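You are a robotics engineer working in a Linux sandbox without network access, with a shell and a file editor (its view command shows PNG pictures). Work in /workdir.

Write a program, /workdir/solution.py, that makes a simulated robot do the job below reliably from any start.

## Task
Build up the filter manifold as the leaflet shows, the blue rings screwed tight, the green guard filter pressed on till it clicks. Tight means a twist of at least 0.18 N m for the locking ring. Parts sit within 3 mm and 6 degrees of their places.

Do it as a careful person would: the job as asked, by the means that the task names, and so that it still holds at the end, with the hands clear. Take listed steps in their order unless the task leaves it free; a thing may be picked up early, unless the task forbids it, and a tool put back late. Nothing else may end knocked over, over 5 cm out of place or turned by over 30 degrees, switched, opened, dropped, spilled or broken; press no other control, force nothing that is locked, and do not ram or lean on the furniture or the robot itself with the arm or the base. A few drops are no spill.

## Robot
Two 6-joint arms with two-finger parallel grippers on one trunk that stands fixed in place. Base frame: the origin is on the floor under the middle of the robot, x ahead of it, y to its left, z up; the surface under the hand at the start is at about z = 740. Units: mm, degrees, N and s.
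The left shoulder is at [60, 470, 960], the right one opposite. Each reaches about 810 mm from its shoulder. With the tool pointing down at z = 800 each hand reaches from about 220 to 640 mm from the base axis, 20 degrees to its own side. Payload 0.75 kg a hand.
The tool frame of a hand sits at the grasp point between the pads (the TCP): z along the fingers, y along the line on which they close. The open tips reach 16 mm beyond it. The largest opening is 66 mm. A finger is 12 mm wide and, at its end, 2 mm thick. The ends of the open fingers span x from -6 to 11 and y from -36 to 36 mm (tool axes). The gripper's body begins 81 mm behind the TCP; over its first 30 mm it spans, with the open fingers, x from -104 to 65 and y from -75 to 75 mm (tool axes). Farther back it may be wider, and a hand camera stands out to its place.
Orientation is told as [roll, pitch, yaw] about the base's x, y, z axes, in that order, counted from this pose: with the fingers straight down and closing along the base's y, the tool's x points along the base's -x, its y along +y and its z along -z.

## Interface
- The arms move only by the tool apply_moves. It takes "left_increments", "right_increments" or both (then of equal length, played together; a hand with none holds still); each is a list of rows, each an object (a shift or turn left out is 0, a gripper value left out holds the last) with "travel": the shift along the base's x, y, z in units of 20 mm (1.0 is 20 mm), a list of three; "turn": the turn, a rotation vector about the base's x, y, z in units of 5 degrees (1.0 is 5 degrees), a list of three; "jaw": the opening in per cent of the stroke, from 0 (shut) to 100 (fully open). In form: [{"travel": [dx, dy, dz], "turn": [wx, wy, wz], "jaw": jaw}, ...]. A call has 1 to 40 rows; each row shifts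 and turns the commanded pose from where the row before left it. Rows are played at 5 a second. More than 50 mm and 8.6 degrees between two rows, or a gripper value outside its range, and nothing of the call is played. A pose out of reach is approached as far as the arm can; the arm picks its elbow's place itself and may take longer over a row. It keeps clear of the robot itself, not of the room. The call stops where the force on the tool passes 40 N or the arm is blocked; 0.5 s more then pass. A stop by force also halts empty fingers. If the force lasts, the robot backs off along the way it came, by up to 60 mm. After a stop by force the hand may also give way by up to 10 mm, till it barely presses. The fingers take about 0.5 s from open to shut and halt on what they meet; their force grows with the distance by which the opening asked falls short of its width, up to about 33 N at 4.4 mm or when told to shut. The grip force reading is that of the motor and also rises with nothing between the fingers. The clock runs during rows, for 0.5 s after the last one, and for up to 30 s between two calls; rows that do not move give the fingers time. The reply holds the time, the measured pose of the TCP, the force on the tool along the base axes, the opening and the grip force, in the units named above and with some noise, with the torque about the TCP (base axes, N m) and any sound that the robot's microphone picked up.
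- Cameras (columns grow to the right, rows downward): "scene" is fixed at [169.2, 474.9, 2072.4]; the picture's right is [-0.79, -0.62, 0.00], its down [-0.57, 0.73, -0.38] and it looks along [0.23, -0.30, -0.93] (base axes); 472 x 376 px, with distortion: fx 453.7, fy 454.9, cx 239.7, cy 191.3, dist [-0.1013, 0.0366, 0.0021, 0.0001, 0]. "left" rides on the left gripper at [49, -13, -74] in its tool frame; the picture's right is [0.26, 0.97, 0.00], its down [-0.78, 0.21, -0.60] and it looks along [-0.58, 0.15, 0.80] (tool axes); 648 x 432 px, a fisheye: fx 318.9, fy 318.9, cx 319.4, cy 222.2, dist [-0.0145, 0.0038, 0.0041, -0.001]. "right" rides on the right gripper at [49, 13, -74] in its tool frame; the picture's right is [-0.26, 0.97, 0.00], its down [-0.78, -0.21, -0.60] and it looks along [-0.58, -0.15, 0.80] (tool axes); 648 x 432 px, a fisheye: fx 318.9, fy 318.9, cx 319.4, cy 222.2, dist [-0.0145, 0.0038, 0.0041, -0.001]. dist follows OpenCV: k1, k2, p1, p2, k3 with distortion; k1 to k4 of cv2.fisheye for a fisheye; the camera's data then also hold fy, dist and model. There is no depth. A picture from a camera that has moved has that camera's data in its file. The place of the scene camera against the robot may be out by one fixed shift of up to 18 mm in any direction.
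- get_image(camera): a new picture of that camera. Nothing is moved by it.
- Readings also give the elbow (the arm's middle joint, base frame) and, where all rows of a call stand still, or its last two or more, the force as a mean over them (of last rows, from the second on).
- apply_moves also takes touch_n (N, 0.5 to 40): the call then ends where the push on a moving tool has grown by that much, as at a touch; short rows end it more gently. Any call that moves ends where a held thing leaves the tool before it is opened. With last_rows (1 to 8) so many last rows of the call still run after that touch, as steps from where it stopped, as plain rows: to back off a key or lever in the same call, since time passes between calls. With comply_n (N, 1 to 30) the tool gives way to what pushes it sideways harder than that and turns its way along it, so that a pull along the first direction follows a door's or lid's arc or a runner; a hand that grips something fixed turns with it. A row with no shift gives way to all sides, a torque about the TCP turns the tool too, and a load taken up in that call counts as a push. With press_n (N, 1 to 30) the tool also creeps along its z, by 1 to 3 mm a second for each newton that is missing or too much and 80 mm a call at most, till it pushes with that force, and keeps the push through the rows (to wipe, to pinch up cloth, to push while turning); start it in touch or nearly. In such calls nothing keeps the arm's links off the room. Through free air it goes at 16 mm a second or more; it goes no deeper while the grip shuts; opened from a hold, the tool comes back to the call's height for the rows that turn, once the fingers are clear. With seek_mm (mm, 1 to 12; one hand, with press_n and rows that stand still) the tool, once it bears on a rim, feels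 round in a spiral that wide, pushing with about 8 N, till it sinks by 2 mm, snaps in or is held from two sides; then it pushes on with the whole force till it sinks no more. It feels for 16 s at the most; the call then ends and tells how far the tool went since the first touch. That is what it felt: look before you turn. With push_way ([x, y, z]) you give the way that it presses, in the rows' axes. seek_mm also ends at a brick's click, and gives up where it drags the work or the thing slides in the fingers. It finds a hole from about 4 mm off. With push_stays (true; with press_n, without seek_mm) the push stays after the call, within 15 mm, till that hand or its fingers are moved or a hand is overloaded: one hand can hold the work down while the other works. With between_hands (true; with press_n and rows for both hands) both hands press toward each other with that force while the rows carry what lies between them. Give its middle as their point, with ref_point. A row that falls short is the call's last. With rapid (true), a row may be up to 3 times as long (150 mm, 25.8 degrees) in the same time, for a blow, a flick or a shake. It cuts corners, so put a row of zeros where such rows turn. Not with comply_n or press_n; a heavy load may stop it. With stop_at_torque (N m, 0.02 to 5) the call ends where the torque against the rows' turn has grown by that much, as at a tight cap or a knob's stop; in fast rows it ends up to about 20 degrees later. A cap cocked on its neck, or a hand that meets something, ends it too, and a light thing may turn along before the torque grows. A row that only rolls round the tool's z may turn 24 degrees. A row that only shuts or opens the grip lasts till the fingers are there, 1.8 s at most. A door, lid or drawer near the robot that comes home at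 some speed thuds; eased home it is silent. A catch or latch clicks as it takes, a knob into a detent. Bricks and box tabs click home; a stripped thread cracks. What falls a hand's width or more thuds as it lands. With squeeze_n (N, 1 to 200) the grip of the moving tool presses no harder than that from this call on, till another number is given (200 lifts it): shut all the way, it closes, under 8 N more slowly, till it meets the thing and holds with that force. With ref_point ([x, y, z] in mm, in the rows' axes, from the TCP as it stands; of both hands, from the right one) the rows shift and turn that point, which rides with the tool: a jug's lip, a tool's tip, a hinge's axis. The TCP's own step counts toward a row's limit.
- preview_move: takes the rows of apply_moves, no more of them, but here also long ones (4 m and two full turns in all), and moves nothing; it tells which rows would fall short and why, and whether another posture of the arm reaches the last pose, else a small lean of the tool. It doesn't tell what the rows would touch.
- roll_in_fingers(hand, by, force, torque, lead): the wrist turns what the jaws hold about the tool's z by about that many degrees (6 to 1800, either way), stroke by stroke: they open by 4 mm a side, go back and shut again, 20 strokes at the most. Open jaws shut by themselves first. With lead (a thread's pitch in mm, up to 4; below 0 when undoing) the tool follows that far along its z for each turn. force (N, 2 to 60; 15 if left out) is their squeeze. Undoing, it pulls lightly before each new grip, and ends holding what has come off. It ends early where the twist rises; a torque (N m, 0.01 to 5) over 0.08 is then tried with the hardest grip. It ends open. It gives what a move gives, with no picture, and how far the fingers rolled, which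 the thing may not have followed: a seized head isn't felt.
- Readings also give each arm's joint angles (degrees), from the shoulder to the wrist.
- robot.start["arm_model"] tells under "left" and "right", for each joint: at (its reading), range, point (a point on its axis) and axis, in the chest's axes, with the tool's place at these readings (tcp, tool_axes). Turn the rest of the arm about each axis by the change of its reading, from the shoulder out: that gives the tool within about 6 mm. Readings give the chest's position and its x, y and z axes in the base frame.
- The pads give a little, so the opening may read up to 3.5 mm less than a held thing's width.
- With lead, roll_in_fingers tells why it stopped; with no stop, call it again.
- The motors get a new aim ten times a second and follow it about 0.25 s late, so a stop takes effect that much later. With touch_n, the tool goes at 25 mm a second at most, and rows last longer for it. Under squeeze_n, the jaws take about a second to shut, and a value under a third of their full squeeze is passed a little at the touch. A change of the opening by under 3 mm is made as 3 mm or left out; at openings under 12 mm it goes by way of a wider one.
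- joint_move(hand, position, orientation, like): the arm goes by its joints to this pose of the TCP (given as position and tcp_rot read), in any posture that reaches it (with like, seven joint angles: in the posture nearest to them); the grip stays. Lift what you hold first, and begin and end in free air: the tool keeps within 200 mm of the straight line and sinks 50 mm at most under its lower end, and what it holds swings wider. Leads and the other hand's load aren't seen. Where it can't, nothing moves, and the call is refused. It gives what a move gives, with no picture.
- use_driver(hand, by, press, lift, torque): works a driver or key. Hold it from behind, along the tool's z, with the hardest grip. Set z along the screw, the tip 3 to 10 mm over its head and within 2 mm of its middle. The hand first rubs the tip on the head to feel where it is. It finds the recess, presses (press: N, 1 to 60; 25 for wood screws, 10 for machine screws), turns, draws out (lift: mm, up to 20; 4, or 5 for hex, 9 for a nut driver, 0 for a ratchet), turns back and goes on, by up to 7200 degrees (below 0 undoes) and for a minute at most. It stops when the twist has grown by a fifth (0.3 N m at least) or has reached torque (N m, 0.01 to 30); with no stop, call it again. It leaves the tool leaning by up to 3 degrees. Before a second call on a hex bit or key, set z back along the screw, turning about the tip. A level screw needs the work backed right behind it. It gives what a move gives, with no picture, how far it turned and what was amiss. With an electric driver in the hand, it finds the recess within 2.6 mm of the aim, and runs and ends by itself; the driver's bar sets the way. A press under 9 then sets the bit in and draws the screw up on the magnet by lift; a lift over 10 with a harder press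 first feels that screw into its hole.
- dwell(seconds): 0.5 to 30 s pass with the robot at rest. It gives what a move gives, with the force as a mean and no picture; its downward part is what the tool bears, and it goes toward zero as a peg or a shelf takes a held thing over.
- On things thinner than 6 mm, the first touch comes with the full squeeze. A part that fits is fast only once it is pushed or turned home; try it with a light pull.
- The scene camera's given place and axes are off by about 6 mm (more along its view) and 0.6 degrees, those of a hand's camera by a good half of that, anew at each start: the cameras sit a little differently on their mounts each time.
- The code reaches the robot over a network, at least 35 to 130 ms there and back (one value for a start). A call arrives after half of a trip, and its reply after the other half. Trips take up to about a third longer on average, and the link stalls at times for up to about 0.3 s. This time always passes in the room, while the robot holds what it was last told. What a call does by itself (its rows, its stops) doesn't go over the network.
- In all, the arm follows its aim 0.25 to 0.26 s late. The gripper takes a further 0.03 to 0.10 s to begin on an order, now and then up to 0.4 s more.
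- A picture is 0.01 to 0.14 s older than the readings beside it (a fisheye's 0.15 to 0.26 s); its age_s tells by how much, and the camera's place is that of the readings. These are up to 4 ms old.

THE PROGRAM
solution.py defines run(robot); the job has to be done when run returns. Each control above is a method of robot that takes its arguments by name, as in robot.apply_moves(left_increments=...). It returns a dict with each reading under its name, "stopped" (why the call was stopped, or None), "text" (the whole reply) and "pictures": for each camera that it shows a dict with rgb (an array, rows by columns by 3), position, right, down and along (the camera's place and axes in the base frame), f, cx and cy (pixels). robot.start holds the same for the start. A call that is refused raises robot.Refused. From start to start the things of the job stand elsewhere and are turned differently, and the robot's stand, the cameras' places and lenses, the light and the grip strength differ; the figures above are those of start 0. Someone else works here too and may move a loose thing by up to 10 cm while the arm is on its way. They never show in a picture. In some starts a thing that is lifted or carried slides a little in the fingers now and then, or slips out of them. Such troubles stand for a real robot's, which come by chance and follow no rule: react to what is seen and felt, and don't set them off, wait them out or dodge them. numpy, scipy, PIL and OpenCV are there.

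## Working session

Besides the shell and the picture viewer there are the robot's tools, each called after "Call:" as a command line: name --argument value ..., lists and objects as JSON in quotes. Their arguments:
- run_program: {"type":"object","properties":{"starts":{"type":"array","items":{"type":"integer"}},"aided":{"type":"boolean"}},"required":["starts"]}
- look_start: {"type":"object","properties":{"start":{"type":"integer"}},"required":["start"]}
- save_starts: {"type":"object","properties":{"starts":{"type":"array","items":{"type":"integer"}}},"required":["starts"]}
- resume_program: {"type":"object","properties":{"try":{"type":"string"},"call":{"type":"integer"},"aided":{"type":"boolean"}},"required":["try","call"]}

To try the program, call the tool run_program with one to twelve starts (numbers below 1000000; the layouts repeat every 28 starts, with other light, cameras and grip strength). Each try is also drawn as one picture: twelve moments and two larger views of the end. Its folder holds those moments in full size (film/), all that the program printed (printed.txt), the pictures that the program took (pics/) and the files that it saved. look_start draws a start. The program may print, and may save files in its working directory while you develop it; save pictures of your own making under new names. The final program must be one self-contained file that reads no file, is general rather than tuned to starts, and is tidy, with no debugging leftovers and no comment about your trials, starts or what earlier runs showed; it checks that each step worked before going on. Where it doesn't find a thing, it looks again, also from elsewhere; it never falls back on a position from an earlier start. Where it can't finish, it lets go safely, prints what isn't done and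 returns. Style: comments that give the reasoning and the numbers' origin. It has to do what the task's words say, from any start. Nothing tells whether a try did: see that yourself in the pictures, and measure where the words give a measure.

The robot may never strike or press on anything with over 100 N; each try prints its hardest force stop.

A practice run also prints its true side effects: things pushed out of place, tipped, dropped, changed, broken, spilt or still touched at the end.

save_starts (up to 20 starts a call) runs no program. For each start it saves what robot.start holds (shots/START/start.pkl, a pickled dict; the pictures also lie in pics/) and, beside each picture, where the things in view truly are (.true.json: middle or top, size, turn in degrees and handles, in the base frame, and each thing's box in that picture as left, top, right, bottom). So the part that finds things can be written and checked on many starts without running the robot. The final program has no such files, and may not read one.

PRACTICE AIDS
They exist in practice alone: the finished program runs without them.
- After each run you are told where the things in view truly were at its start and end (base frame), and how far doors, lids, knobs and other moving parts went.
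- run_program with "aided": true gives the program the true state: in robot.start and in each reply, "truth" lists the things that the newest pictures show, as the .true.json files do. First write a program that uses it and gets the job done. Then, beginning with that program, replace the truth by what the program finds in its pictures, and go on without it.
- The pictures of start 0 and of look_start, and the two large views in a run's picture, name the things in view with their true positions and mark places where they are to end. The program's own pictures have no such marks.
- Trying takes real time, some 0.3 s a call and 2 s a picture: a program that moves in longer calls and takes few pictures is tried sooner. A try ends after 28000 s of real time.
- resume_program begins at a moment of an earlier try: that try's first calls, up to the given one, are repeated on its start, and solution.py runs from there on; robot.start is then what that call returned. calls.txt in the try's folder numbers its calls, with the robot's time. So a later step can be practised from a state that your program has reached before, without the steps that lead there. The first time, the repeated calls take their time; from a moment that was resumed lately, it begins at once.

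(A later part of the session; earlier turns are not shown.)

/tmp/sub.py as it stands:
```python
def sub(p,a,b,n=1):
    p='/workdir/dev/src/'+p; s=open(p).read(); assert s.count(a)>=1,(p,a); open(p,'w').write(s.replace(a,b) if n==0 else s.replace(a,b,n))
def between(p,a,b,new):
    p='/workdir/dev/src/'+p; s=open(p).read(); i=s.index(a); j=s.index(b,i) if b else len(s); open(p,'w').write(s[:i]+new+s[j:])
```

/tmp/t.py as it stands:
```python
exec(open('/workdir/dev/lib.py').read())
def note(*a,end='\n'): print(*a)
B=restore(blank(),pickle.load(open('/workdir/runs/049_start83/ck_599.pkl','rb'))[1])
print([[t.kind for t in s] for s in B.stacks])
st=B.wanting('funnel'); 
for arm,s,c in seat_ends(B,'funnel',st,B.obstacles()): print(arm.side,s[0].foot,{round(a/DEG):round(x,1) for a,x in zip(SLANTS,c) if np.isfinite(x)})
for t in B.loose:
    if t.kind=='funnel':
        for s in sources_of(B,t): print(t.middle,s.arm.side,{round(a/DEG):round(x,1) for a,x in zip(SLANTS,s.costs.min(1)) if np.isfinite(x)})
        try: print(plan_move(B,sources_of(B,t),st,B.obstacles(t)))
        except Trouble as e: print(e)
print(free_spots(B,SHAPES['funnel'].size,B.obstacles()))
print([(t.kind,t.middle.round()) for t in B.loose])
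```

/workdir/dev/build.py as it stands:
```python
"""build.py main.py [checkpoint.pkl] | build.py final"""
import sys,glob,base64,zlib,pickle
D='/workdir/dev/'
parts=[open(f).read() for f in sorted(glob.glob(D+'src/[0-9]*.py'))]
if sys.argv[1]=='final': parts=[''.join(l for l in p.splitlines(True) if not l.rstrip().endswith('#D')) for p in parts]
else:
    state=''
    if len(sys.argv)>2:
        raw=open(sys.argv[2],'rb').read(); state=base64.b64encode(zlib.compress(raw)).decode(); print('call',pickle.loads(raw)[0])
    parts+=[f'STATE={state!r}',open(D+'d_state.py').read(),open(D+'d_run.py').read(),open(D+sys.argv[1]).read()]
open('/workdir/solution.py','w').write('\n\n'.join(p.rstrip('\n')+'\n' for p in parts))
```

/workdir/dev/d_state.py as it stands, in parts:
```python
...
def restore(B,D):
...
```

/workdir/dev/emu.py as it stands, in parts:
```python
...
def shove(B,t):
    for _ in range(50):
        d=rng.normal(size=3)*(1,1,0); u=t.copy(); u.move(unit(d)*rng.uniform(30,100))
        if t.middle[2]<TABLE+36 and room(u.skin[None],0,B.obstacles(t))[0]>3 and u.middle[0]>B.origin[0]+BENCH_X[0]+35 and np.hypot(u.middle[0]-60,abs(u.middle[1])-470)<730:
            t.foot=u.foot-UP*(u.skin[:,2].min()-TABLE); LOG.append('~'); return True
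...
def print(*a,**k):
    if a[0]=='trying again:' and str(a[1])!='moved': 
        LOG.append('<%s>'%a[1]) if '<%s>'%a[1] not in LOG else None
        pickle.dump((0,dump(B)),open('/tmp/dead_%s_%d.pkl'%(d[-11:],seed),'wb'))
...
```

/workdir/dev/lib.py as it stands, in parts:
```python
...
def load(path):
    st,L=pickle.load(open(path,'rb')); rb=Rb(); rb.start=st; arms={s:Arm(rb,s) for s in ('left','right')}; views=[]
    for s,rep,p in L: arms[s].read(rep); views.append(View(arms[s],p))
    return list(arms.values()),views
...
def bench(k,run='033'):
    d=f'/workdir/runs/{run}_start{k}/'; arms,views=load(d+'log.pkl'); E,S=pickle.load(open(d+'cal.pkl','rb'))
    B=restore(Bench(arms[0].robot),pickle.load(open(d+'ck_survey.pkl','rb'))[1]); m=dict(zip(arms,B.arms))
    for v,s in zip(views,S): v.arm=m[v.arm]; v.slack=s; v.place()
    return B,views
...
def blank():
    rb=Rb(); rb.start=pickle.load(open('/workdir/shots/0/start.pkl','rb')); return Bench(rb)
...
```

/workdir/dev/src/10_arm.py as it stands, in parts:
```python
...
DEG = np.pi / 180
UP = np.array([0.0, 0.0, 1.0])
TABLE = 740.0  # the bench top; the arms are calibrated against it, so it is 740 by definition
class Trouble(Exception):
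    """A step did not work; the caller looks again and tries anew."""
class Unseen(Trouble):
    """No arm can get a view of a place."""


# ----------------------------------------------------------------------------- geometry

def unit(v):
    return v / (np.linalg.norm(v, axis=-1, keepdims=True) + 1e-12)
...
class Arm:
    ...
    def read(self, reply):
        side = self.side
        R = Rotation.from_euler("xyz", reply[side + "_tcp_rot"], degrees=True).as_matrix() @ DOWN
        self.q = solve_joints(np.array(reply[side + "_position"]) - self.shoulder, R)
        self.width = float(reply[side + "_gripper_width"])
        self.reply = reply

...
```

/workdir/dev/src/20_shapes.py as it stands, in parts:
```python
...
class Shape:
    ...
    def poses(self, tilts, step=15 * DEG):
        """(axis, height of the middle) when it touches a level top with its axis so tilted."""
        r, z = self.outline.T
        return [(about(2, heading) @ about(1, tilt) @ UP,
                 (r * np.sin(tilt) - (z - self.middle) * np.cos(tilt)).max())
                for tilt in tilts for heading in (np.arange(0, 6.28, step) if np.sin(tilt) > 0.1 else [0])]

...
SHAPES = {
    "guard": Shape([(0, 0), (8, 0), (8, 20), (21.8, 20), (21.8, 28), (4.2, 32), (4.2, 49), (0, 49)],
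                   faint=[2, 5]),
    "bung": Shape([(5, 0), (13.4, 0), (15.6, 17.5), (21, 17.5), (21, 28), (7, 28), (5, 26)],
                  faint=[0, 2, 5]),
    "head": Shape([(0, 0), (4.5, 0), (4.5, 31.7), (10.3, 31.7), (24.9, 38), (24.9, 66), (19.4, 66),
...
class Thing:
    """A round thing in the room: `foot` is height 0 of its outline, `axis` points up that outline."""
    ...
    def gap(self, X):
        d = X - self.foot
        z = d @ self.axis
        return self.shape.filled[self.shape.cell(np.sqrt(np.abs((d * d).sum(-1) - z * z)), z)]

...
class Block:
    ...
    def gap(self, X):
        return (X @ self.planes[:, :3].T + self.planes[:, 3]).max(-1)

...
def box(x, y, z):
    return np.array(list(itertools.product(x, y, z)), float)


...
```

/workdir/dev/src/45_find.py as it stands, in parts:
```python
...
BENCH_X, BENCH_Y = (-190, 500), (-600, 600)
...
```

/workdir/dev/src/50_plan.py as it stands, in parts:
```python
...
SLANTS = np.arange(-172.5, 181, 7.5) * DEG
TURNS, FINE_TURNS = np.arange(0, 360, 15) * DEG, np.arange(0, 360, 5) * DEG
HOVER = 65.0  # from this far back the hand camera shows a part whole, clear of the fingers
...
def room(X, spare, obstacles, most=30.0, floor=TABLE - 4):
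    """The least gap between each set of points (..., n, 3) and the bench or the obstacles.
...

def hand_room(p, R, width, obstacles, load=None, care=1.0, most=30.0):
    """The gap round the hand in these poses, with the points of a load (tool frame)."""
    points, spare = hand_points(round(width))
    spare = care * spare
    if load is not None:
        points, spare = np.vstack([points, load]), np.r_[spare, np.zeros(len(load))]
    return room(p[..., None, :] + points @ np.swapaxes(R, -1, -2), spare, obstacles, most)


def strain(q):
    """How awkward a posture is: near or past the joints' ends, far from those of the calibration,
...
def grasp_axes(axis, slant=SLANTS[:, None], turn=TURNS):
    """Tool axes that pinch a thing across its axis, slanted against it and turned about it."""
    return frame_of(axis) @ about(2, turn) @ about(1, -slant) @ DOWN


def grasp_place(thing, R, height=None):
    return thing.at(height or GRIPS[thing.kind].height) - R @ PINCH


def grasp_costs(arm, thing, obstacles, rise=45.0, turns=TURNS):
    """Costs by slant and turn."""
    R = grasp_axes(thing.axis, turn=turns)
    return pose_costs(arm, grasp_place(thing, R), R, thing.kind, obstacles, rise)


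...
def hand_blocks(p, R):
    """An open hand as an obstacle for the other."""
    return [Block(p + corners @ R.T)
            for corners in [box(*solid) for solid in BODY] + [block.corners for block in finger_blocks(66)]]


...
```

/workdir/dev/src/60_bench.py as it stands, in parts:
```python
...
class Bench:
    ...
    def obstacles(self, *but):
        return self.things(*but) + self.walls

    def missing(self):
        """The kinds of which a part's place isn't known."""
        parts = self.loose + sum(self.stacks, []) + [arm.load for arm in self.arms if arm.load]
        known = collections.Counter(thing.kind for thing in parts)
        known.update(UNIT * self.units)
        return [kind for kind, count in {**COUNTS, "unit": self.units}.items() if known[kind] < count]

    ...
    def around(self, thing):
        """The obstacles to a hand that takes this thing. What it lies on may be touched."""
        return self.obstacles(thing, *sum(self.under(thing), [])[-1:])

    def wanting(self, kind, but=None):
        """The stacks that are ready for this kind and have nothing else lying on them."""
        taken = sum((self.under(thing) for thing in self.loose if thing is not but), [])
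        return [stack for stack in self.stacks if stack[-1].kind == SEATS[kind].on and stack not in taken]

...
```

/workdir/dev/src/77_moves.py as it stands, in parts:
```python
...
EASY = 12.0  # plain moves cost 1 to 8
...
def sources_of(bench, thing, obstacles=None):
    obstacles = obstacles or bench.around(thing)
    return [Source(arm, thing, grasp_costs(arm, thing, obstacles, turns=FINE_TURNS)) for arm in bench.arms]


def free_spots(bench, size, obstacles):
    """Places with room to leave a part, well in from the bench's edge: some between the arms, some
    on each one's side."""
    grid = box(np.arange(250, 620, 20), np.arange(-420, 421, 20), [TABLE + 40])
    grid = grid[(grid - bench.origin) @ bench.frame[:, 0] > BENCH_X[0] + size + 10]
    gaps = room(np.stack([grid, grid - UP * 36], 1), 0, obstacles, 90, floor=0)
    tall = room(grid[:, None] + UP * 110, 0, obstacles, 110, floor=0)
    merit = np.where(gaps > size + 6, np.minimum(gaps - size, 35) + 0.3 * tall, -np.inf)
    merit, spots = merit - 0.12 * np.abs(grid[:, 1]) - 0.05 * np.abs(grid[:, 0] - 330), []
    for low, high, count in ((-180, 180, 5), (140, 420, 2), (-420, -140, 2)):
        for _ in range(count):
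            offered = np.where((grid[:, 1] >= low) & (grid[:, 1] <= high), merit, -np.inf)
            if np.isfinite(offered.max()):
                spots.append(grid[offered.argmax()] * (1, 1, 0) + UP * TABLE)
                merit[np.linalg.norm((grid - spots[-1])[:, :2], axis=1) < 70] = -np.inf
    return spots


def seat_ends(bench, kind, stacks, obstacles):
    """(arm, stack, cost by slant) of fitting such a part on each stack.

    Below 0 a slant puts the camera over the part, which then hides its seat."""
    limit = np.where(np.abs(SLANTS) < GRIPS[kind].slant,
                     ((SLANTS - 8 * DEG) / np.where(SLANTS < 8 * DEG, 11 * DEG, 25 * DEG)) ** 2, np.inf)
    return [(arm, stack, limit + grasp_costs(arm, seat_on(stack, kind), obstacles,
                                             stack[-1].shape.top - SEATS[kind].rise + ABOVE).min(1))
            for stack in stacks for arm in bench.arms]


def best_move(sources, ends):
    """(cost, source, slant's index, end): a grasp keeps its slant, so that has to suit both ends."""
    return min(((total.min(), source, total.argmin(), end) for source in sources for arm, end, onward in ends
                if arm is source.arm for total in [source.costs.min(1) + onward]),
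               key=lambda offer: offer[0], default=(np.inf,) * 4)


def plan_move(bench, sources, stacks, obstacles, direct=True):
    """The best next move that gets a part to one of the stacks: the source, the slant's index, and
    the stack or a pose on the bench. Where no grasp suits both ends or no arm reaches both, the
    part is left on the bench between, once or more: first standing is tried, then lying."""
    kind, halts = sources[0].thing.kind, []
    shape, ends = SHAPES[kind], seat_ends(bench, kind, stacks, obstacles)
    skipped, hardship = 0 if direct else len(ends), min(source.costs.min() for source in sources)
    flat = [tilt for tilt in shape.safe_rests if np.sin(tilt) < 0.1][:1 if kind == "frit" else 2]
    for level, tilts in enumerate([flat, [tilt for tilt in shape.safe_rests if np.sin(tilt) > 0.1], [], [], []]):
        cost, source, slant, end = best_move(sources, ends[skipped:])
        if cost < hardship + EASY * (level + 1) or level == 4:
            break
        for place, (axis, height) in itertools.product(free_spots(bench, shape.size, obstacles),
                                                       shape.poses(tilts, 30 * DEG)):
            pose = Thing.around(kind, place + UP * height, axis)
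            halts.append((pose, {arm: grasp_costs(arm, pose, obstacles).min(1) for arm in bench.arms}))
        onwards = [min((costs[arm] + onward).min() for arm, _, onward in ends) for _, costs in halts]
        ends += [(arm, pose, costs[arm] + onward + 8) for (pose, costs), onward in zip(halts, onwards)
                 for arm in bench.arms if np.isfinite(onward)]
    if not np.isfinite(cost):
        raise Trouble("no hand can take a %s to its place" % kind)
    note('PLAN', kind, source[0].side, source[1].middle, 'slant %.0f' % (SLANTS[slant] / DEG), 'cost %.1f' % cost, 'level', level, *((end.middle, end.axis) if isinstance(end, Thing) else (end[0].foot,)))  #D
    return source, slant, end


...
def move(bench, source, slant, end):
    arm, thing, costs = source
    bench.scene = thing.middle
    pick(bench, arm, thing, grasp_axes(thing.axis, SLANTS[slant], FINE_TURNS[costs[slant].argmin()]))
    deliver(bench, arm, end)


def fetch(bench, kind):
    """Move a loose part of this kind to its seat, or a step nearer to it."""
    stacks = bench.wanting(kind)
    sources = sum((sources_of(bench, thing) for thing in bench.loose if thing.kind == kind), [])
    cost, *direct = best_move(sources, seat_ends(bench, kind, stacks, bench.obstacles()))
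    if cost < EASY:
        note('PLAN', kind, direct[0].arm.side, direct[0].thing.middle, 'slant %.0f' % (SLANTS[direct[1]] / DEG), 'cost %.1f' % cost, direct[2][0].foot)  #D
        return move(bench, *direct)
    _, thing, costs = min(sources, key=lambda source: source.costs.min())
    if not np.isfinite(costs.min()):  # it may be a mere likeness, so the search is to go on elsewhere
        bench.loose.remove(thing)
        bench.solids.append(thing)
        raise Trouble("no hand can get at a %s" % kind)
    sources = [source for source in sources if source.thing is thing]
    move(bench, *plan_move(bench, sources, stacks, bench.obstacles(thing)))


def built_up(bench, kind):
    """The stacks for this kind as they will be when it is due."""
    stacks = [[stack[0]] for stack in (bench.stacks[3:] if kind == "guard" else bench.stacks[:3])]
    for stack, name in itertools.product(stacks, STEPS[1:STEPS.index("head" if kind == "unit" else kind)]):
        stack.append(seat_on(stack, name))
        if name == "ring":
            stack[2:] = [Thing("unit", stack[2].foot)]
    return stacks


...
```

```bash
cd /workdir/dev; cat /tmp/sub.py; sed -n 140,200p src/10_arm.py; ls ../runs/*/ck_*.pkl | cut -d/ -f3 | sort | uniq | tr '\n' ' '; nproc
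```

```text
def sub(p,a,b,n=1):
    p='/workdir/dev/src/'+p; s=open(p).read(); assert s.count(a)>=1,(p,a); open(p,'w').write(s.replace(a,b) if n==0 else s.replace(a,b,n))
def between(p,a,b,new):
    p='/workdir/dev/src/'+p; s=open(p).read(); i=s.index(a); j=s.index(b,i) if b else len(s); open(p,'w').write(s[:i]+new+s[j:])
    moments = np.stack([fore + 9.0 * 2.5 * elbow, fore, hand, hand], -2)
    return (np.cross(moments, -UP) * axes[..., 1:5, :]).sum(-1) / 1000


def friction(q):
    """How far each joint trails its command while it slides, measured by stepping the command.

    The shoulder's gear binds the more, the more weight it bears."""
    return np.array([0.16, 0.15 + 0.078 * abs(weight_torques(q)[0]), 0.47, 0.14, 0.19, 0.15]) * DEG


class Arm:
    """One arm. Joint values are always those that the motors read; poses are true ones."""

    def __init__(self, robot, side):
        self.robot, self.side = robot, side
        self.sign = 1 if side == "left" else -1
        self.shoulder = np.array([60.0, 470 * self.sign, 960])
        # The hand camera as the task gives it, with the digits that the pictures' data add.
        self.lens = np.array([48.5, -12.85 * self.sign, -73.7])
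        self.lens_axes = nearest_rotation(np.array([[0.2559 * self.sign, 0.9667, 0],
                                                    [-0.7759, 0.2053 * self.sign, -0.5966],
                                                    [-0.5767, 0.1528 * self.sign, 0.8025]]).T)
        self.error = np.zeros(len(ERROR_SPREAD))
        self.expected = self.error.copy()  # what is known of these before the parts are looked at
        self.lag = np.zeros(6)  # how far the command is thought to be ahead of each joint
        self.load = None  # the part in the fingers, in the tool's frame
        self.sounds = []
        self.other = None
        self.read(robot.start)

    def read(self, reply):
        side = self.side
        R = Rotation.from_euler("xyz", reply[side + "_tcp_rot"], degrees=True).as_matrix() @ DOWN
        self.q = solve_joints(np.array(reply[side + "_position"]) - self.shoulder, R)
        self.width = float(reply[side + "_gripper_width"])
        self.reply = reply

    def _base(self, error):
        return self.shoulder + error[SHIFT], spin([*error[LEAN], 0])

    def tool(self, q=None, error=None):
        """True place and axes of the tool."""
        error = self.error if error is None else error
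        q = (self.q if q is None else q) + error[ZERO]
        q[..., 1:5] += error[FLEX] * weight_torques(q)
        origin, lean = self._base(error)
        _, _, p, R, _ = links(q)
        return origin + p @ lean.T, lean @ R

    def camera(self, q, error=None):
        error = self.error if error is None else error
        p, R = self.tool(q, error)
        return (p + R @ (self.lens + error[LENS_SHIFT]),
                R @ spin(error[LENS_TURN]) @ self.lens_axes)

    def joints(self, p, R, slack=0.0):
        """Joint readings that put the tool truly there; NaN where the arm can't."""
        origin, lean = self._base(self.error)
        bent = solve_joints((p - origin) @ lean, lean.T @ R)
        q = bent.copy()
012_start0 012_start29 012_start34 012_start35 013_start0 019_start0 026_start0 028_start0 032_start0 033_start32 033_start33 033_start36 033_start37 033_start39 033_start40 033_start43 033_start44 033_start46 033_start47 033_start49 033_start50 034_start33 034_start36 034_start39 034_start40 042_start30 042_start33 042_start36 042_start39 042_start40 042_start47 043_start57 043_start59 043_start62 043_start69 043_start72 043_start78 044_start56 044_start60 044_start63 044_start65 044_start66 044_start70 045_start63 046_start63 047_start71 047_start73 047_start74 047_start76 047_start77 047_start79 048_start101 048_start80 048_start81 048_start82 048_start83 048_start91 049_start83 050_start80 2
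```

```bash
cd /workdir/dev; cp -r src src_v1; cat > /tmp/e.py <<'E'
exec(open('/tmp/sub.py').read())
between('77_moves.py','def free_spots','def seat_ends','''def free_spots(bench, size, obstacles):
    """Places with room to leave a part that reaches so far from its middle, well in from the bench's
    edge: some that both arms get to (710 mm from a shoulder is short of stretched), some on each side."""
    grid = box(np.arange(250, 620, 10), np.arange(-420, 421, 20), [TABLE + 40])
    grid = grid[(grid - bench.origin) @ bench.frame[:, 0] > BENCH_X[0] + size + 12]
    gaps = room(np.stack([grid, grid - UP * 36], 1), 0, obstacles, 90, floor=0)
    tall = room(grid[:, None] + UP * 110, 0, obstacles, 110, floor=0)
    merit = np.where(gaps > size + 6, np.minimum(gaps - size, 35) + 0.3 * tall, -np.inf)
    merit, spots = merit - 0.12 * np.abs(grid[:, 1]) - 0.05 * np.abs(grid[:, 0] - 330), []
    shared = np.all([np.linalg.norm((grid - arm.shoulder)[:, :2], axis=1) < 710 for arm in bench.arms], 0)
    for region in [shared] * 4 + [grid[:, 1] >= 100, grid[:, 1] <= -100] * 3:
        offered = np.where(region, merit, -np.inf)
        if np.isfinite(offered.max()):
            spots.append(grid[offered.argmax()] * (1, 1, 0) + UP * TABLE)
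            merit[np.linalg.norm((grid - spots[-1])[:, :2], axis=1) < 70] = -np.inf
    return spots


''')
between('77_moves.py','def plan_move','        onwards =','''def plan_move(bench, sources, stacks, obstacles, direct=True, kept_free=()):
    """The best next move that gets a part to one of the stacks: the source, the slant's index, and
    the stack or a pose on the bench. Where no grasp suits both ends or no arm reaches both, the
    part is left on the bench between, once or more. It is first tried standing with room to fall
    over, then standing in a gap, then lying."""
    kind, halts = sources[0].thing.kind, []
    shape, ends = SHAPES[kind], seat_ends(bench, kind, stacks, obstacles)
    skipped, hardship = 0 if direct else len(ends), min(source.costs.min() for source in sources)
    flat = [tilt for tilt in shape.safe_rests if np.sin(tilt) < 0.1][:1 if kind == "frit" else 2]
    lying = [tilt for tilt in shape.safe_rests if np.sin(tilt) > 0.1]
    for level, (tilts, size) in enumerate([(flat, shape.size), (flat, shape.radius), (lying, shape.size)]
                                          + [([], 0)] * 3):
        cost, source, slant, end = best_move(sources, ends[skipped:])
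        if cost < hardship + EASY * (1, 2, 2, 3, 4, np.inf)[level]:
            break
        for place, (axis, height) in itertools.product(free_spots(bench, size, [*obstacles, *kept_free]),
                                                       shape.poses(tilts, 30 * DEG)):
            pose = Thing.around(kind, place + UP * height, axis)
            halts.append((pose, {arm: grasp_costs(arm, pose, obstacles).min(1) for arm in bench.arms}))
''')
between('77_moves.py','def fetch','def built_up','''def dig_out(bench, thing):
    """Move away a loose part that keeps the hand from this one."""
    arm, _, costs = min(sources_of(bench, thing, bench.obstacles(*bench.loose)), key=lambda source: source.costs.min())
    slant, turn = np.unravel_index(costs.argmin(), costs.shape)
    R = grasp_axes(thing.axis, SLANTS[slant], FINE_TURNS[turn])
    way = grasp_place(thing, R) - np.outer((0, 0.5, 1), HOVER * R[:, 2])
    for other in bench.loose if np.isfinite(costs.min()) else ():
        if other is not thing and hand_room(way, np.array([R] * 3), 66, [other], floor=0).min() < 3:
            with contextlib.suppress(Unplanned):
                return plan_move(bench, sources_of(bench, other), built_up(bench, other.kind), bench.obstacles(other),
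                                 False, sum((hand_blocks(p, R) for p in way), []))
    raise Unplanned("no hand can get at a %s" % thing.kind)


def fetch(bench, kind):
    """Move a loose part of this kind to its seat, or a step nearer to it."""
    stacks = bench.wanting(kind)
    sources = sum((sources_of(bench, thing) for thing in bench.loose if thing.kind == kind), [])
    cost, *plan = best_move(sources, seat_ends(bench, kind, stacks, bench.obstacles()))
    note('PLAN', kind, plan[0].arm.side, plan[0].thing.middle, 'slant %.0f' % (SLANTS[plan[1]] / DEG), 'cost %.1f' % cost, plan[2][0].foot) if cost < EASY else None  #D
    if cost >= EASY:
        _, thing, costs = min(sources, key=lambda source: source.costs.min())
        try:
            plan = (plan_move(bench, [source for source in sources if source.thing is thing], stacks,
                              bench.obstacles(thing)) if np.isfinite(costs.min()) else dig_out(bench, thing))
        except Unplanned:  # it may be a mere likeness, so the search is to go on elsewhere
            bench.loose.remove(thing)
            bench.solids.append(thing)
            raise
    move(bench, *plan)


''')
sub('77_moves.py','''def dig_out(bench, thing):
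    """Move away a loose part that keeps the hand from this one."""''','''def dig_out(bench, thing):
    """The move that takes away a loose part which keeps the hand from this one."""''')
sub('77_moves.py','raise Trouble("no hand can take a %s to its place" % kind)','raise Unplanned("no hand can take a %s to its place" % kind)')
sub('10_arm.py','''    """No arm can get a view of a place."""
''','''    """No arm can get a view of a place."""


class Unplanned(Trouble):
    """No move was found for a part."""
''')
sub('50_plan.py','def hand_room(p, R, width, obstacles, load=None, care=1.0, most=30.0):','def hand_room(p, R, width, obstacles, load=None, care=1.0, **limits):')
sub('50_plan.py','spare, obstacles, most)\n\n\ndef strain','spare, obstacles, **limits)\n\n\ndef strain')
E
python3 /tmp/e.py; grep -n "hand_room(" src/*.py | grep -v "def "; python3 /tmp/t.py 2>&1 | tail -5
```

```text
src/50_plan.py:95:        gap = hand_room(ways, R, opening(kind), obstacles, most=14).min(0)
src/50_plan.py:98:            gap = hand_room(ways[:, cramped], R[cramped], opening(kind, True), obstacles, care=0.4, most=10).min(0)
src/50_plan.py:105:    return opening(kind, hand_room(np.array([p, p - 0.4 * HOVER * R[:, 2]]), np.array([R, R]), opening(kind),
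src/50_plan.py:143:    at_ends = hand_room(places, axes, width, obstacles, load)
src/50_plan.py:148:        gaps, far = hand_room(p, R, width, obstacles, load), np.linalg.norm(p[:, None] - places, axis=2)
src/50_plan.py:189:        costs[good] += (np.where(hand_room(p[good], R[good], 66, obstacles) > 18, 0, np.inf)
src/75_parts.py:46:    if hand_room(grasp_place(thing, R), R, jaw, obstacles, care=0) < -1.5:
src/77_moves.py:98:        if other is not thing and hand_room(way, np.array([R] * 3), 66, [other], floor=0).min() < 3:
src/80_ring.py:100:    gaps = hand_room(p, R, 66, bench.obstacles() + hand_blocks(*holder_pose(goal)))
src/90_job.py:36:        if hand_room(p, R, arm.width, bench.obstacles(), arm.load and arm.load.skin) > 12 and p[2] > TABLE + 60:
       [inf, inf, inf, ..., inf, inf, inf],
       [inf, inf, inf, ..., inf, inf, inf],
       [inf, inf, inf, ..., inf, inf, inf]], shape=(48, 72))), np.int64(28), <__main__.Thing object at 0x7f82fe47aa40>)
[array([480.,   0., 740.]), array([410., 220., 740.]), array([ 410., -220.,  740.]), array([410., 300., 740.]), array([ 480., -240.,  740.]), array([480., 300., 740.]), array([ 460., -160.,  740.])]
[('ring', array([735., 306., 748.])), ('ring', array([560., 528., 748.])), ('ring', array([427., 520., 749.])), ('funnel', array([ 580., -258.,  771.])), ('lid', array([ 393., -122.,  752.])), ('lid', array([ 425., -342.,  753.])), ('lid', array([ 535., -159.,  752.]))]
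```

```bash
cd /workdir/dev; export OMP_NUM_THREADS=1 OPENBLAS_NUM_THREADS=1; A="044_start56 043_start57 042_start30 043_start59 044_start60 042_start33 043_start62 048_start91 042_start36 044_start65 044_start66 042_start39 042_start40 043_start69"; Bq="048_start83 044_start70 047_start71 043_start72 048_start101 047_start74 042_start47 047_start76 047_start77 043_start78 047_start79 048_start80 048_start81 048_start82"; echo "$A" > /tmp/A; echo "$Bq" > /tmp/B; (timeout 560 python3 emu.py 0 0 $A > /tmp/ea.txt 2>&1 &) ; timeout 560 python3 emu.py 0 0 $Bq > /tmp/eb.txt 2>&1; sleep 5; cat /tmp/ea.txt /tmp/eb.txt
```

```text
044_start56 27s ok halts 2 
043_start57 39s ok halts 4 
042_start30 34s ok halts 3 
043_start59 27s ok halts 2 
044_start60 23s ok halts 1 
042_start33 33s ok halts 2 
043_start62 34s ok halts 4 
048_start91 44s ok halts 3 
042_start36 57s ok halts 4 
044_start65 36s ok halts 3 
044_start66 27s ok halts 3 
042_start39 44s ok halts 2 
042_start40 40s ok halts 2 
043_start69 56s ok halts 3 
048_start83 32s ok halts 5 fu/r38 B he/l29 B gu/r38 bu/l15 bu/l23 bu/l15 B bu/l38 he/l13 he/l29 he/l19 fr/l14 fr/r23 fr/l22 fu/l30 fu/r30 fu/r45 ri/l15 [90] un/l23 ri/l38 [30] un/l45 ri/l45 B ri/r38 [90] un/r38 li/r30 <no clear way for the right arm> li/l38 li/r30 B li/l38
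044_start70 33s ok halts 2 
047_start71 39s ok halts 1 
043_start72 34s UNDONE halts 2 fu/l8 B gu/r8 bu/l8 bu/l8 bu/l30 he/l6 he/l41 B he/l39 fr/l1 fr/l15 fu/l8 fu/r30 ri/l8 [120] un/l15 ri/l23 [75] un/r38 li/r30 li/l45
48_start101 35s ok halts 3 
047_start74 50s ok halts 2 
042_start47 45s ok halts 4 
047_start76 39s ok halts 2 
047_start77 27s ok halts 2 
043_start78 38s ok halts 2 
047_start79 60s ok halts 4 
048_start80 38s ok halts 2 
048_start81 54s ok halts 3 
048_start82 32s ok halts 1 
```

```bash
cd /workdir/dev; export OMP_NUM_THREADS=1 OPENBLAS_NUM_THREADS=1; python3 - <<'E'
exec(open('/workdir/dev/lib.py').read())
f=sorted(glob.glob('/workdir/runs/043_start72/ck_*.pkl'),key=lambda f:int(f.split('_')[-1][:-4]))[0]
B=restore(blank(),pickle.load(open(f,'rb'))[1]); print(B.missing())
B=restore(blank(),pickle.load(open('/workdir/runs/048_start83/ck_93.pkl','rb'))[1])
g=[t for t in B.loose if t.kind=='guard'][0]; g.foot=np.array([708,-152,740.])
def note(*a,end='\n'): print(*a)
t0=time.time(); dig_out(B,g); print(time.time()-t0)
E
sed -i 's/abs(u.middle\[1\])-470)<730/abs(u.middle[1])-470)<750/' emu.py
(timeout 560 python3 emu.py 1 0.25 $(cat /tmp/A | sed 's/043_start69//') > /tmp/ea.txt 2>&1 &) ; timeout 560 python3 emu.py 1 0.25 $(cat /tmp/B | sed 's/043_start72/033_start44/') > /tmp/eb.txt 2>&1; sleep 5; cat /tmp/ea.txt /tmp/eb.txt
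```

```text
['head']
PLAN funnel right [ 614.16 -179.21  771.16] slant 30 cost 9.9 level 1 [480.   0. 771.] [0. 0. 1.]
1.4293363094329834
044_start56 43s ok halts 1 
048_start83 50s ok halts 5 fu/r38 B he/l29 B ~ ~ gu/r23 bu/l15 bu/l23 ~ bu/l38 he/l13 he/l29 ~ he/l19 fr/l14 fr/r23 fr/l22 ~ fu/l15 fu/r30 fu/r45 ri/l15 [90] un/l23 ri/l38 [30] un/l45 ri/l45 B ri/r38 [90] un/r38 li/r30 <no clear way for the right arm> li/l38 li/r30 B ~ li/l45 B li/l15
Traceback (most recent call last):
  File "/workdir/dev/src/90_job.py", line 58, in work
    step[0](bench, *step[1:])
    ~~~~~~~^^^^^^^^^^^^^^^^^^
  File "/workdir/dev/src/77_moves.py", line 115, in fetch
    bench.obstacles(thing)) if np.isfinite(costs.min()) else dig_out(bench, thing))
                                                             ~~~~~~~^^^^^^^^^^^^^^
  File "/workdir/dev/src/77_moves.py", line 102, in dig_out
    raise Unplanned("no hand can get at a %s" % thing.kind)
Unplanned: no hand can get at a frit

During handling of the above exception, another exception occurred:

Traceback (most recent call last):
  File "/workdir/dev/emu.py", line 43, in <module>
    work(B); stand_clear(B)
    ~~~~^^^
  File "/workdir/dev/src/90_job.py", line 61, in work
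    print("trying again:", trouble)
    ~~~~~^^^^^^^^^^^^^^^^^^^^^^^^^^
  File "/workdir/dev/emu.py", line 37, in print
    pickle.dump((0,dump(B)),open('/tmp/dead_%s_%d.pkl'%(d[-11:],seed),'wb'))
                   ~~~~^^^
  File "<string>", line 4, in dump
AttributeError: 'Thing' object has no attribute 'corners'
```

```bash
cd /workdir/dev; cat d_state.py; cat /tmp/ea.txt; pgrep -af emu.py
```

```text
import pickle,time,base64,zlib
def dump(B):
    T=lambda t:(t.kind,t.foot,t.axis,{k:v for k,v in t.__dict__.items() if k not in('shape',)})
    return dict(arms=[{k:(T(v) if isinstance(v,Thing) else v) for k,v in a.__dict__.items() if k not in('robot','reply','other','sounds')} for a in B.arms],solids=[b.corners for b in B.solids],walls=[b.corners for b in B.walls],
        stacks=[[T(t) for t in s] for s in B.stacks],loose=[T(t) for t in B.loose],units=B.units,unchecked=[B.stacks.index(s) for s in B.unchecked],lost=B.lost,scene=B.scene,origin=B.origin,frame=B.frame,working=None if B.working is None else B.arms.index(B.working))
def restore(B,D):
    def T(e):
        t=Thing(*e[:3]); t.__dict__.update(e[3]); return t
    for a,d in zip(B.arms,D['arms']):
        a.__dict__.update(d)
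        if a.load is not None: a.load=T(a.load)
    B.solids=[Block(c) for c in D['solids']]; B.walls=[Block(c) for c in D['walls']]; B.stacks=[[T(t) for t in s] for s in D['stacks']]; B.loose=[T(t) for t in D['loose']]
    B.unchecked=[B.stacks[i] for i in D.get('unchecked',[])]; B.lost=D.get('lost',[]); B.scene=D.get('scene')
    B.units=D.get('units',0); B.origin,B.frame=D['origin'],D['frame']; B.working=None if D['working'] is None else B.arms[D['working']]
    return B
044_start56 43s ok halts 1 
12788 timeout 560 python3 emu.py 1 0.25 044_start56 043_start57 042_start30 043_start59 044_start60 042_start33 043_start62 048_start91 042_start36 044_start65 044_start66 042_start39 042_start40
```

```bash
cd /workdir/dev; pkill -f emu.py; sed -i 's/solids=\[b.corners for b in B.solids\]/solids=[T(b) if isinstance(b,Thing) else b.corners for b in B.solids]/; s/B.solids=\[Block(c) for c in D\[.solids.\]\]/B.solids=[T(c) if isinstance(c,tuple) else Block(c) for c in D["solids"]]/' d_state.py; export OMP_NUM_THREADS=1 OPENBLAS_NUM_THREADS=1
(timeout 570 python3 emu.py 1 0.25 $(cat /tmp/A | sed 's/044_start56//') > /tmp/ea.txt 2>&1 &) ; timeout 570 python3 emu.py 1 0.25 $(cat /tmp/B | sed 's/043_start72/033_start44/; s/048_start83//') > /tmp/eb.txt 2>&1; sleep 3; cat /tmp/ea.txt /tmp/eb.txt
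```

```text
043_start57 62s ok halts 3 
042_start30 46s ok halts 2 
043_start59 32s ok halts 2 
044_start60 30s ok halts 1 
042_start33 34s ok halts 2 
043_start62 36s ok halts 4 
048_start91 39s UNDONE halts 3 li/l8 B gu/r15 bu/l8 bu/l15 bu/l23 he/l17 B he/l39 he/l51 he/l52 B he/l40 ~ fr/l0 fr/l15 ~ <no hand can get at a frit> fu/l23 fu/l30 ri/l8 [120] un/l15 ri/l23 [60] un/l8 li/l8 li/r45
042_start36 80s ok halts 4 
044_start65 43s ok halts 4 
044_start66 35s ok halts 2 
042_start39 44s ok halts 2 
044_start70 49s UNDONE halts 2 fu/l15 B he/r30 B gu/r15 bu/l8 bu/l15 bu/l30 he/l7 he/l8 he/r40 ~ fr/l7 fr/r8 ~ ~ <no hand can get at a frit> fu/l8 fu/r15 ri/l8 [120] un/l8 ri/l30 [120] un/r15 li/r15 li/r45
047_start71 50s ok halts 1 
033_start44 11s UNDONE halts 1 fu/l8 B gu/r8 bu/l8 bu/l8 bu/l30
48_start101 33s ok halts 1 
047_start74 54s ok halts 2 
042_start47 38s UNDONE halts 2 ~ ~ gu/r8 bu/l8 bu/l8 bu/l8 B ~ ~ bu/r23 he/l6 he/r15 ~ <no hand can get at a head> fr/l0 fr/r7 fu/r15 fu/l15 ri/l8 [120] un/l8 ri/l30 [120] un/r15 li/r15 li/r8 B li/l23
047_start76 39s ok halts 2 
047_start77 33s ok halts 2 
043_start78 36s ok halts 2 
047_start79 47s ok halts 4 
048_start80 48s ok halts 2 
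048_start81 39s ok halts 3 
048_start82 27s ok halts 1 
```

```bash
cd /workdir/dev; ls /tmp/dead_*_1.pkl; python3 - <<'E'
exec(open('/workdir/dev/lib.py').read())
for f in ['048_start91','044_start70','042_start47']:
    B=restore(blank(),pickle.load(open(f'/tmp/dead_{f}_1.pkl','rb'))[1])
    t=B.solids[-1]; print(f,t.kind,t.middle,'frame',(t.middle-B.origin)@B.frame,[np.hypot(*(t.middle-a.shoulder)[:2]).round() for a in B.arms],'origin',B.origin)
    print([(type(o).__name__,getattr(o,'kind',''),float(o.gap(t.skin).min().round())) for o in B.obstacles(t) if o.gap(t.skin).min()<60])
E
```

```text
/tmp/dead_042_start47_1.pkl
/tmp/dead_044_start70_1.pkl
/tmp/dead_048_start83_1.pkl
/tmp/dead_048_start91_1.pkl
048_start91 frit [486.93 116.9  743.09] frame [-4.29 21.74  3.09] [np.float64(554.0), np.float64(726.0)] origin [491.28  95.17 740.  ]
[('Block', '', 10.0), ('Thing', 'funnel', 14.0), ('Thing', 'cup', 33.0), ('Thing', 'bung', 40.0), ('Thing', 'head', 38.0), ('Thing', 'cup', 53.0)]
044_start70 frit [442.77 126.58 743.3 ] frame [ 4.14 89.74  3.3 ] [np.float64(514.0), np.float64(709.0)] origin [437.14  36.92 740.  ]
[('Block', '', 9.0), ('Block', '', 20.0), ('Block', '', 27.0), ('Thing', 'cup', 32.0), ('Thing', 'bung', 40.0), ('Thing', 'head', 38.0)]
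042_start47 head [650.28  43.55 759.63] frame [213.34  -5.54  19.63] [np.float64(728.0), np.float64(782.0)] origin [436.9  47.  740. ]
[('Block', '', 37.0), ('Block', '', 32.0), ('Block', '', 10.0)]
```

```bash
cd /workdir/dev; cat src/80_ring.py; python3 build.py final; python3 lint.py ../solution.py
```

```text
# ----------------------------------------------------------------------------- the locking ring

# The head turns freely in its bung, so a ring can be run down on the manifold but not tightened
# there, and both hands don't reach every port. So the filter is lifted out by its ring, the
# other hand holds its head against the twist, and it is set back.
THREAD = 4.2  # mm that the ring goes down, in two turns (measured in pictures)
TWIST = 0.38  # N m as read; friction adds up to 0.1, so this is well over the 0.18 asked for

# Where the hands meet when the left one has the ring (the right one mirrors it): the ring's
# middle, and the heading and tilt of the filter, which stays upright enough to keep its frit.
MEETING, MEETING_HEADING, MEETING_TILT = (400, 120, 1100), 60 * DEG, 42 * DEG
HOLDER_HEIGHT, HOLDER_SLANT = 47.0, 103 * DEG  # on the head's plain barrel, from a little below


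def orbit(arm, thing, R, turns):
    """Joints that pinch the thing with the tool's axes R turned about it by each of these angles."""
    R = spin(np.multiply.outer(turns, thing.axis)) @ R
    return arm.joints(grasp_place(thing, R), R, slack=8 * DEG)


def plan_strokes(bench, thing):
    """The arm, its tool's axes at the start and the angle of the longest easy stroke round a ring.

    A little slant is better than none: it keeps all the joints sliding, so that none is stuck astray."""
    offers = []
    for arm in bench.arms:
        for slant, costs in zip(SLANTS, grasp_costs(arm, thing, bench.obstacles(thing), 60)):
            if abs(slant) < GRIPS[thing.kind].slant:
                cost, first, steps = best_stroke(costs)
                offers.append((cost + (slant / (30 * DEG)) ** 2 + 3 * (abs(slant) < DEG), arm,
                               grasp_axes(thing.axis, slant, TURNS[first]), steps * TURNS[1]))
    cost, *best = min(offers, key=lambda offer: offer[0])
    note('STROKES', best[0].side, 'slant %.0f' % (angle(best[1][:, 2], -UP) / DEG), best[2] / DEG, cost)  #D
    if not np.isfinite(cost):
        raise Trouble("no hand can turn this ring")
    return best


def stroke(arm, ring, way):
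    """Close the fingers on the ring, turn it through these joints and let go."""
    steer(arm, PINCH, ring.at(GRIPS["ring"].height), 1.5, dip=2.5)
    grip(arm, 0)
    note(' stroke', rel(arm, arm.at(PINCH) - ring.at(10)), arm.width, end='')  #D
    if arm.width < GRIPS["ring"].width - 3:
        let_go(arm, 66)
        raise Trouble("the fingers missed the ring")
    # Pressed down with 10 N, the head sticks in its bung more than the ring does on the head.
    arm.follow([(q, 14) for q in way[1:]], rest=False, force=10)
    note('', rel(arm, arm.at(PINCH) - ring.at(10)), rel(arm, np.array(arm.reply[arm.side + '_contact_force'])))  #D
    let_go(arm, 66)


def thread_taken(bench, stack, view):
    """How far the ring has gone down, measured against the funnel that it is centred on."""
    funnel, ring = stack[-2:]
    locate(ring, [view], bench.things(ring), LEANS[:1], NEAR - UP * 3, spread=(2.5, 2.5, 3), tilt=0.04)
    funnel.foot, funnel.axis = ring.foot + UP * (THREAD / 2 - SEATS["ring"].rise), UP
    locate(funnel, [view], bench.things(funnel), LEANS[:1], box((-1, 0, 1), (-1, 0, 1), np.arange(-4.5, 5, 1.5)),
           spread=(1, 1, 2), tilt=0.04)
    note('GONE', SEATS["ring"].rise - (ring.foot - funnel.foot) @ funnel.axis, ring.score, funnel.score, ring.foot, funnel.foot); shot(bench, view, stack, 'run_down')  #D
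    if min(ring.score, funnel.score) < 0.38:
        bench.doubt(ring)
        raise Trouble("the ring has not stayed on its funnel")
    return SEATS["ring"].rise - (ring.foot - funnel.foot) @ funnel.axis


def run_down(bench, stack):
    """Screw the ring down on the manifold till the picture shows it well on the thread."""
    ring = stack[-1]
    bench.scene = ring.middle
    arm, R, sweep = plan_strokes(bench, ring)
    turns = np.linspace(0, -sweep, int(sweep / (14 * DEG)) + 1)
    for total in (720, 360):
        reach_for(bench, arm, ring, R)
        upright, lowest = Thing.around("ring", ring.middle), seat_on(stack[:-1], "ring").foot[2] - THREAD
        for count in range(int(np.ceil(total * DEG / sweep - 0.01))):
            way = orbit(arm, upright, R, turns)
            if count:
                arm.follow([(q, 18) for q in way[-2::-1]])
            stroke(arm, upright, way)
            upright.foot[2] = max(upright.foot[2] - THREAD * sweep / (720 * DEG), lowest)
        back_off(arm)
        if thread_taken(bench, stack, bench.look(arm)) > 0.6 * THREAD:
            stack[2:] = [Thing("unit", stack[-2].foot - UP * SHAPES["head"].top)]
            bench.units += 1
            return
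    raise Trouble("the ring did not take on its thread")


def holder_pose(filter_):
    R = grasp_axes(filter_.axis, HOLDER_SLANT, 0.0)
    return grasp_place(filter_, R, HOLDER_HEIGHT), R


def present(bench, arm):
    """Hold the filter out to the other hand; gives the angle through which this one can turn there."""
    axis = about(2, arm.sign * MEETING_HEADING) @ about(1, MEETING_TILT) @ UP
    goal = Thing("unit", np.multiply(MEETING, (1, arm.sign, 1)) - axis * 66, axis)
    p, R = carry_poses(arm, goal)
    gaps = hand_room(p, R, 66, bench.obstacles() + hand_blocks(*holder_pose(goal)))
    cost, first, steps = best_stroke(np.nan_to_num(strain(arm.joints(p, R)), nan=np.inf) + gap_cost(gaps + 2.5))
    note('MEET', TURNS[first] / DEG, steps, cost, gaps[first], gaps[first - steps])  #D
    if not np.isfinite(cost):
        raise Trouble("the hands can't meet with the ring held so")
    bench.travel(arm, arm.joints(p[first], R[first]))
    inspect(bench, arm)
    return min(steps, 5) * TURNS[1]


def take_head(bench, holder, filter_):
    """Close the free hand on the head of the filter that the other one holds out."""
    p, R = holder_pose(filter_)
    way = route(holder, holder.joints(p - HOVER * R[:, 2], R, slack=8 * DEG), 66, bench.obstacles() + [filter_])
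    holder.follow([(q, 40) for q in way], 66)
    for back, reach in ((20, 9), (0, 3)):
        view = bench.look(holder)
        was = filter_.copy()  #D
        line = np.linspace(-reach, reach, 9)
        found = locate(filter_, [view], (), LEANS[:1], box(line, line, line), spread=[reach / 2] * 3, tilt=0.03)
        note('holder sees', filter_.foot - was.foot, found); shot(bench, view, [filter_], 'holder')  #D
        if found < 0.4:
            raise Trouble("the filter does not hang whole from its ring")
        p, R = holder_pose(filter_)
        glide(holder, p - back * R[:, 2], R, step=7)
    for _ in range(3):
        if np.abs((holder.tool()[0] - p) @ R).max() > 1.8:
            glide(holder, p, R, step=5)
    grip(holder, 0)
    note('holder shut', (holder.tool()[0] - p) @ R, holder.width)  #D
    if abs(holder.width - GRIPS["head"].width) > 3.5:
        raise Trouble("the second hand did not get the head")


def twist(arm, holder, sweep):
    """Turn the ring against the held head, stroke by stroke, till both wrists feel the twist."""
    filter_, (p, R) = carried(arm), arm.tool()
    turns = spin(np.multiply.outer(np.arange(0, -sweep - 1e-6, -5 * DEG), filter_.axis))
    way = arm.joints(filter_.foot + turns @ (p - filter_.foot), turns @ R, slack=8 * DEG)
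    way = way[np.isfinite(way).all(1)]
    for _ in range(int(720 * DEG / sweep)):
        at_rest = np.array(arm.reply[holder.side + "_ft_torque"])
        for q in way[1:]:
            arm.follow([(q, 10)], rest=False)
            felt = arm.reply[arm.side + "_ft_torque"] @ filter_.axis
            held = (at_rest - arm.reply[holder.side + "_ft_torque"]) @ filter_.axis
            print('[%.2f %.2f]' % (felt, held), end='')  #D
            if felt > TWIST and held > 0.6 * TWIST:
                return
        load = arm.load
        let_go(arm, 66)
        arm.follow([(q, 14) for q in way[-2::-3]] + [(way[0], 14)])
        grip(arm, 0)
        note('regrip', arm.width)  #D
        if arm.width > GRIPS["unit"].width - 3:
            arm.load = load
        else:
            raise Trouble("the fingers missed the ring")
    raise Trouble("the ring does not come tight")


def check_lift(bench, arm, stack, view):
    """See that the ring has brought the funnel up with it, and so the head."""
    parts = list(stack)
    for kind in UNIT[:3]:
        parts.append(seat_on(parts, kind))
    filter_ = carried(arm)
    ring = Thing("ring", filter_.at(GRIPS["unit"].height - GRIPS["ring"].height), filter_.axis)
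    stayed, came = (fit(funnel, [view], [ring], spread=(2, 2, 2), tilt=0.03) for funnel in
                    (parts[-1].copy(), Thing("funnel", filter_.at(SHAPES["head"].top), filter_.axis)))
    note('LIFT', stayed, came)  #D
    if stayed > max(0.5, came + 0.1):
        stack[:], arm.load = parts, ring.copy()
        hold(arm, ring)
        bench.units -= 1
        raise Trouble("the ring came up alone")


def tighten(bench, stack):
    filter_ = stack[2]
    bench.scene = filter_.middle
    arm, R, _ = plan_strokes(bench, filter_)
    holder = bench.arms[arm is bench.arms[0]]
    bench.loose.append(stack.pop())
    check_lift(bench, arm, stack, pick(bench, arm, filter_, R))
    shift(arm, UP * 15)
    sweep = present(bench, arm)
    try:
        take_head(bench, holder, carried(arm))
        twist(arm, holder, sweep)
        filter_.tight = True
        arm.aim(arm.q, 8)
    finally:
        let_go(holder, 66)
        back_off(holder)
        holder.follow([(posture(holder, *REST), 40)])
    inspect(bench, arm)
    deliver(bench, arm, stack)
unused top ['run']
unused methods []
unused attrs set()
__init__ never given faint
__init__ never given soft
__init__ never given axis
dig_out unused {'arm'} UNDEFINED set()
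long [] lines 2469
['            print("trying again:", trouble)', '            print("trying again:", trouble)', '            print("%s broke off: %r" % (part.__name__, error))', '    print("not done: " + ", ".join(undone(bench)) if undone(bench) else "the manifold is built up")']
```

```bash
cd /workdir/dev; cat > /tmp/e.py <<'E'
exec(open('/tmp/sub.py').read())
sub('77_moves.py','''    arm, _, costs = min(sources_of(bench, thing, bench.obstacles(*bench.loose)), key=lambda source: source.costs.min())
''','''    costs = min((source.costs for source in sources_of(bench, thing, bench.obstacles(*bench.loose))), key=np.min)
''')
E
python3 /tmp/e.py; python3 build.py final; python3 lint.py ../solution.py; cp ../solution.py final_v2.py
```

```text
unused top ['run']
unused methods []
unused attrs set()
__init__ never given faint
__init__ never given soft
__init__ never given axis
long [] lines 2469
['            print("trying again:", trouble)', '            print("trying again:", trouble)', '            print("%s broke off: %r" % (part.__name__, error))', '    print("not done: " + ", ".join(undone(bench)) if undone(bench) else "the manifold is built up")']
```

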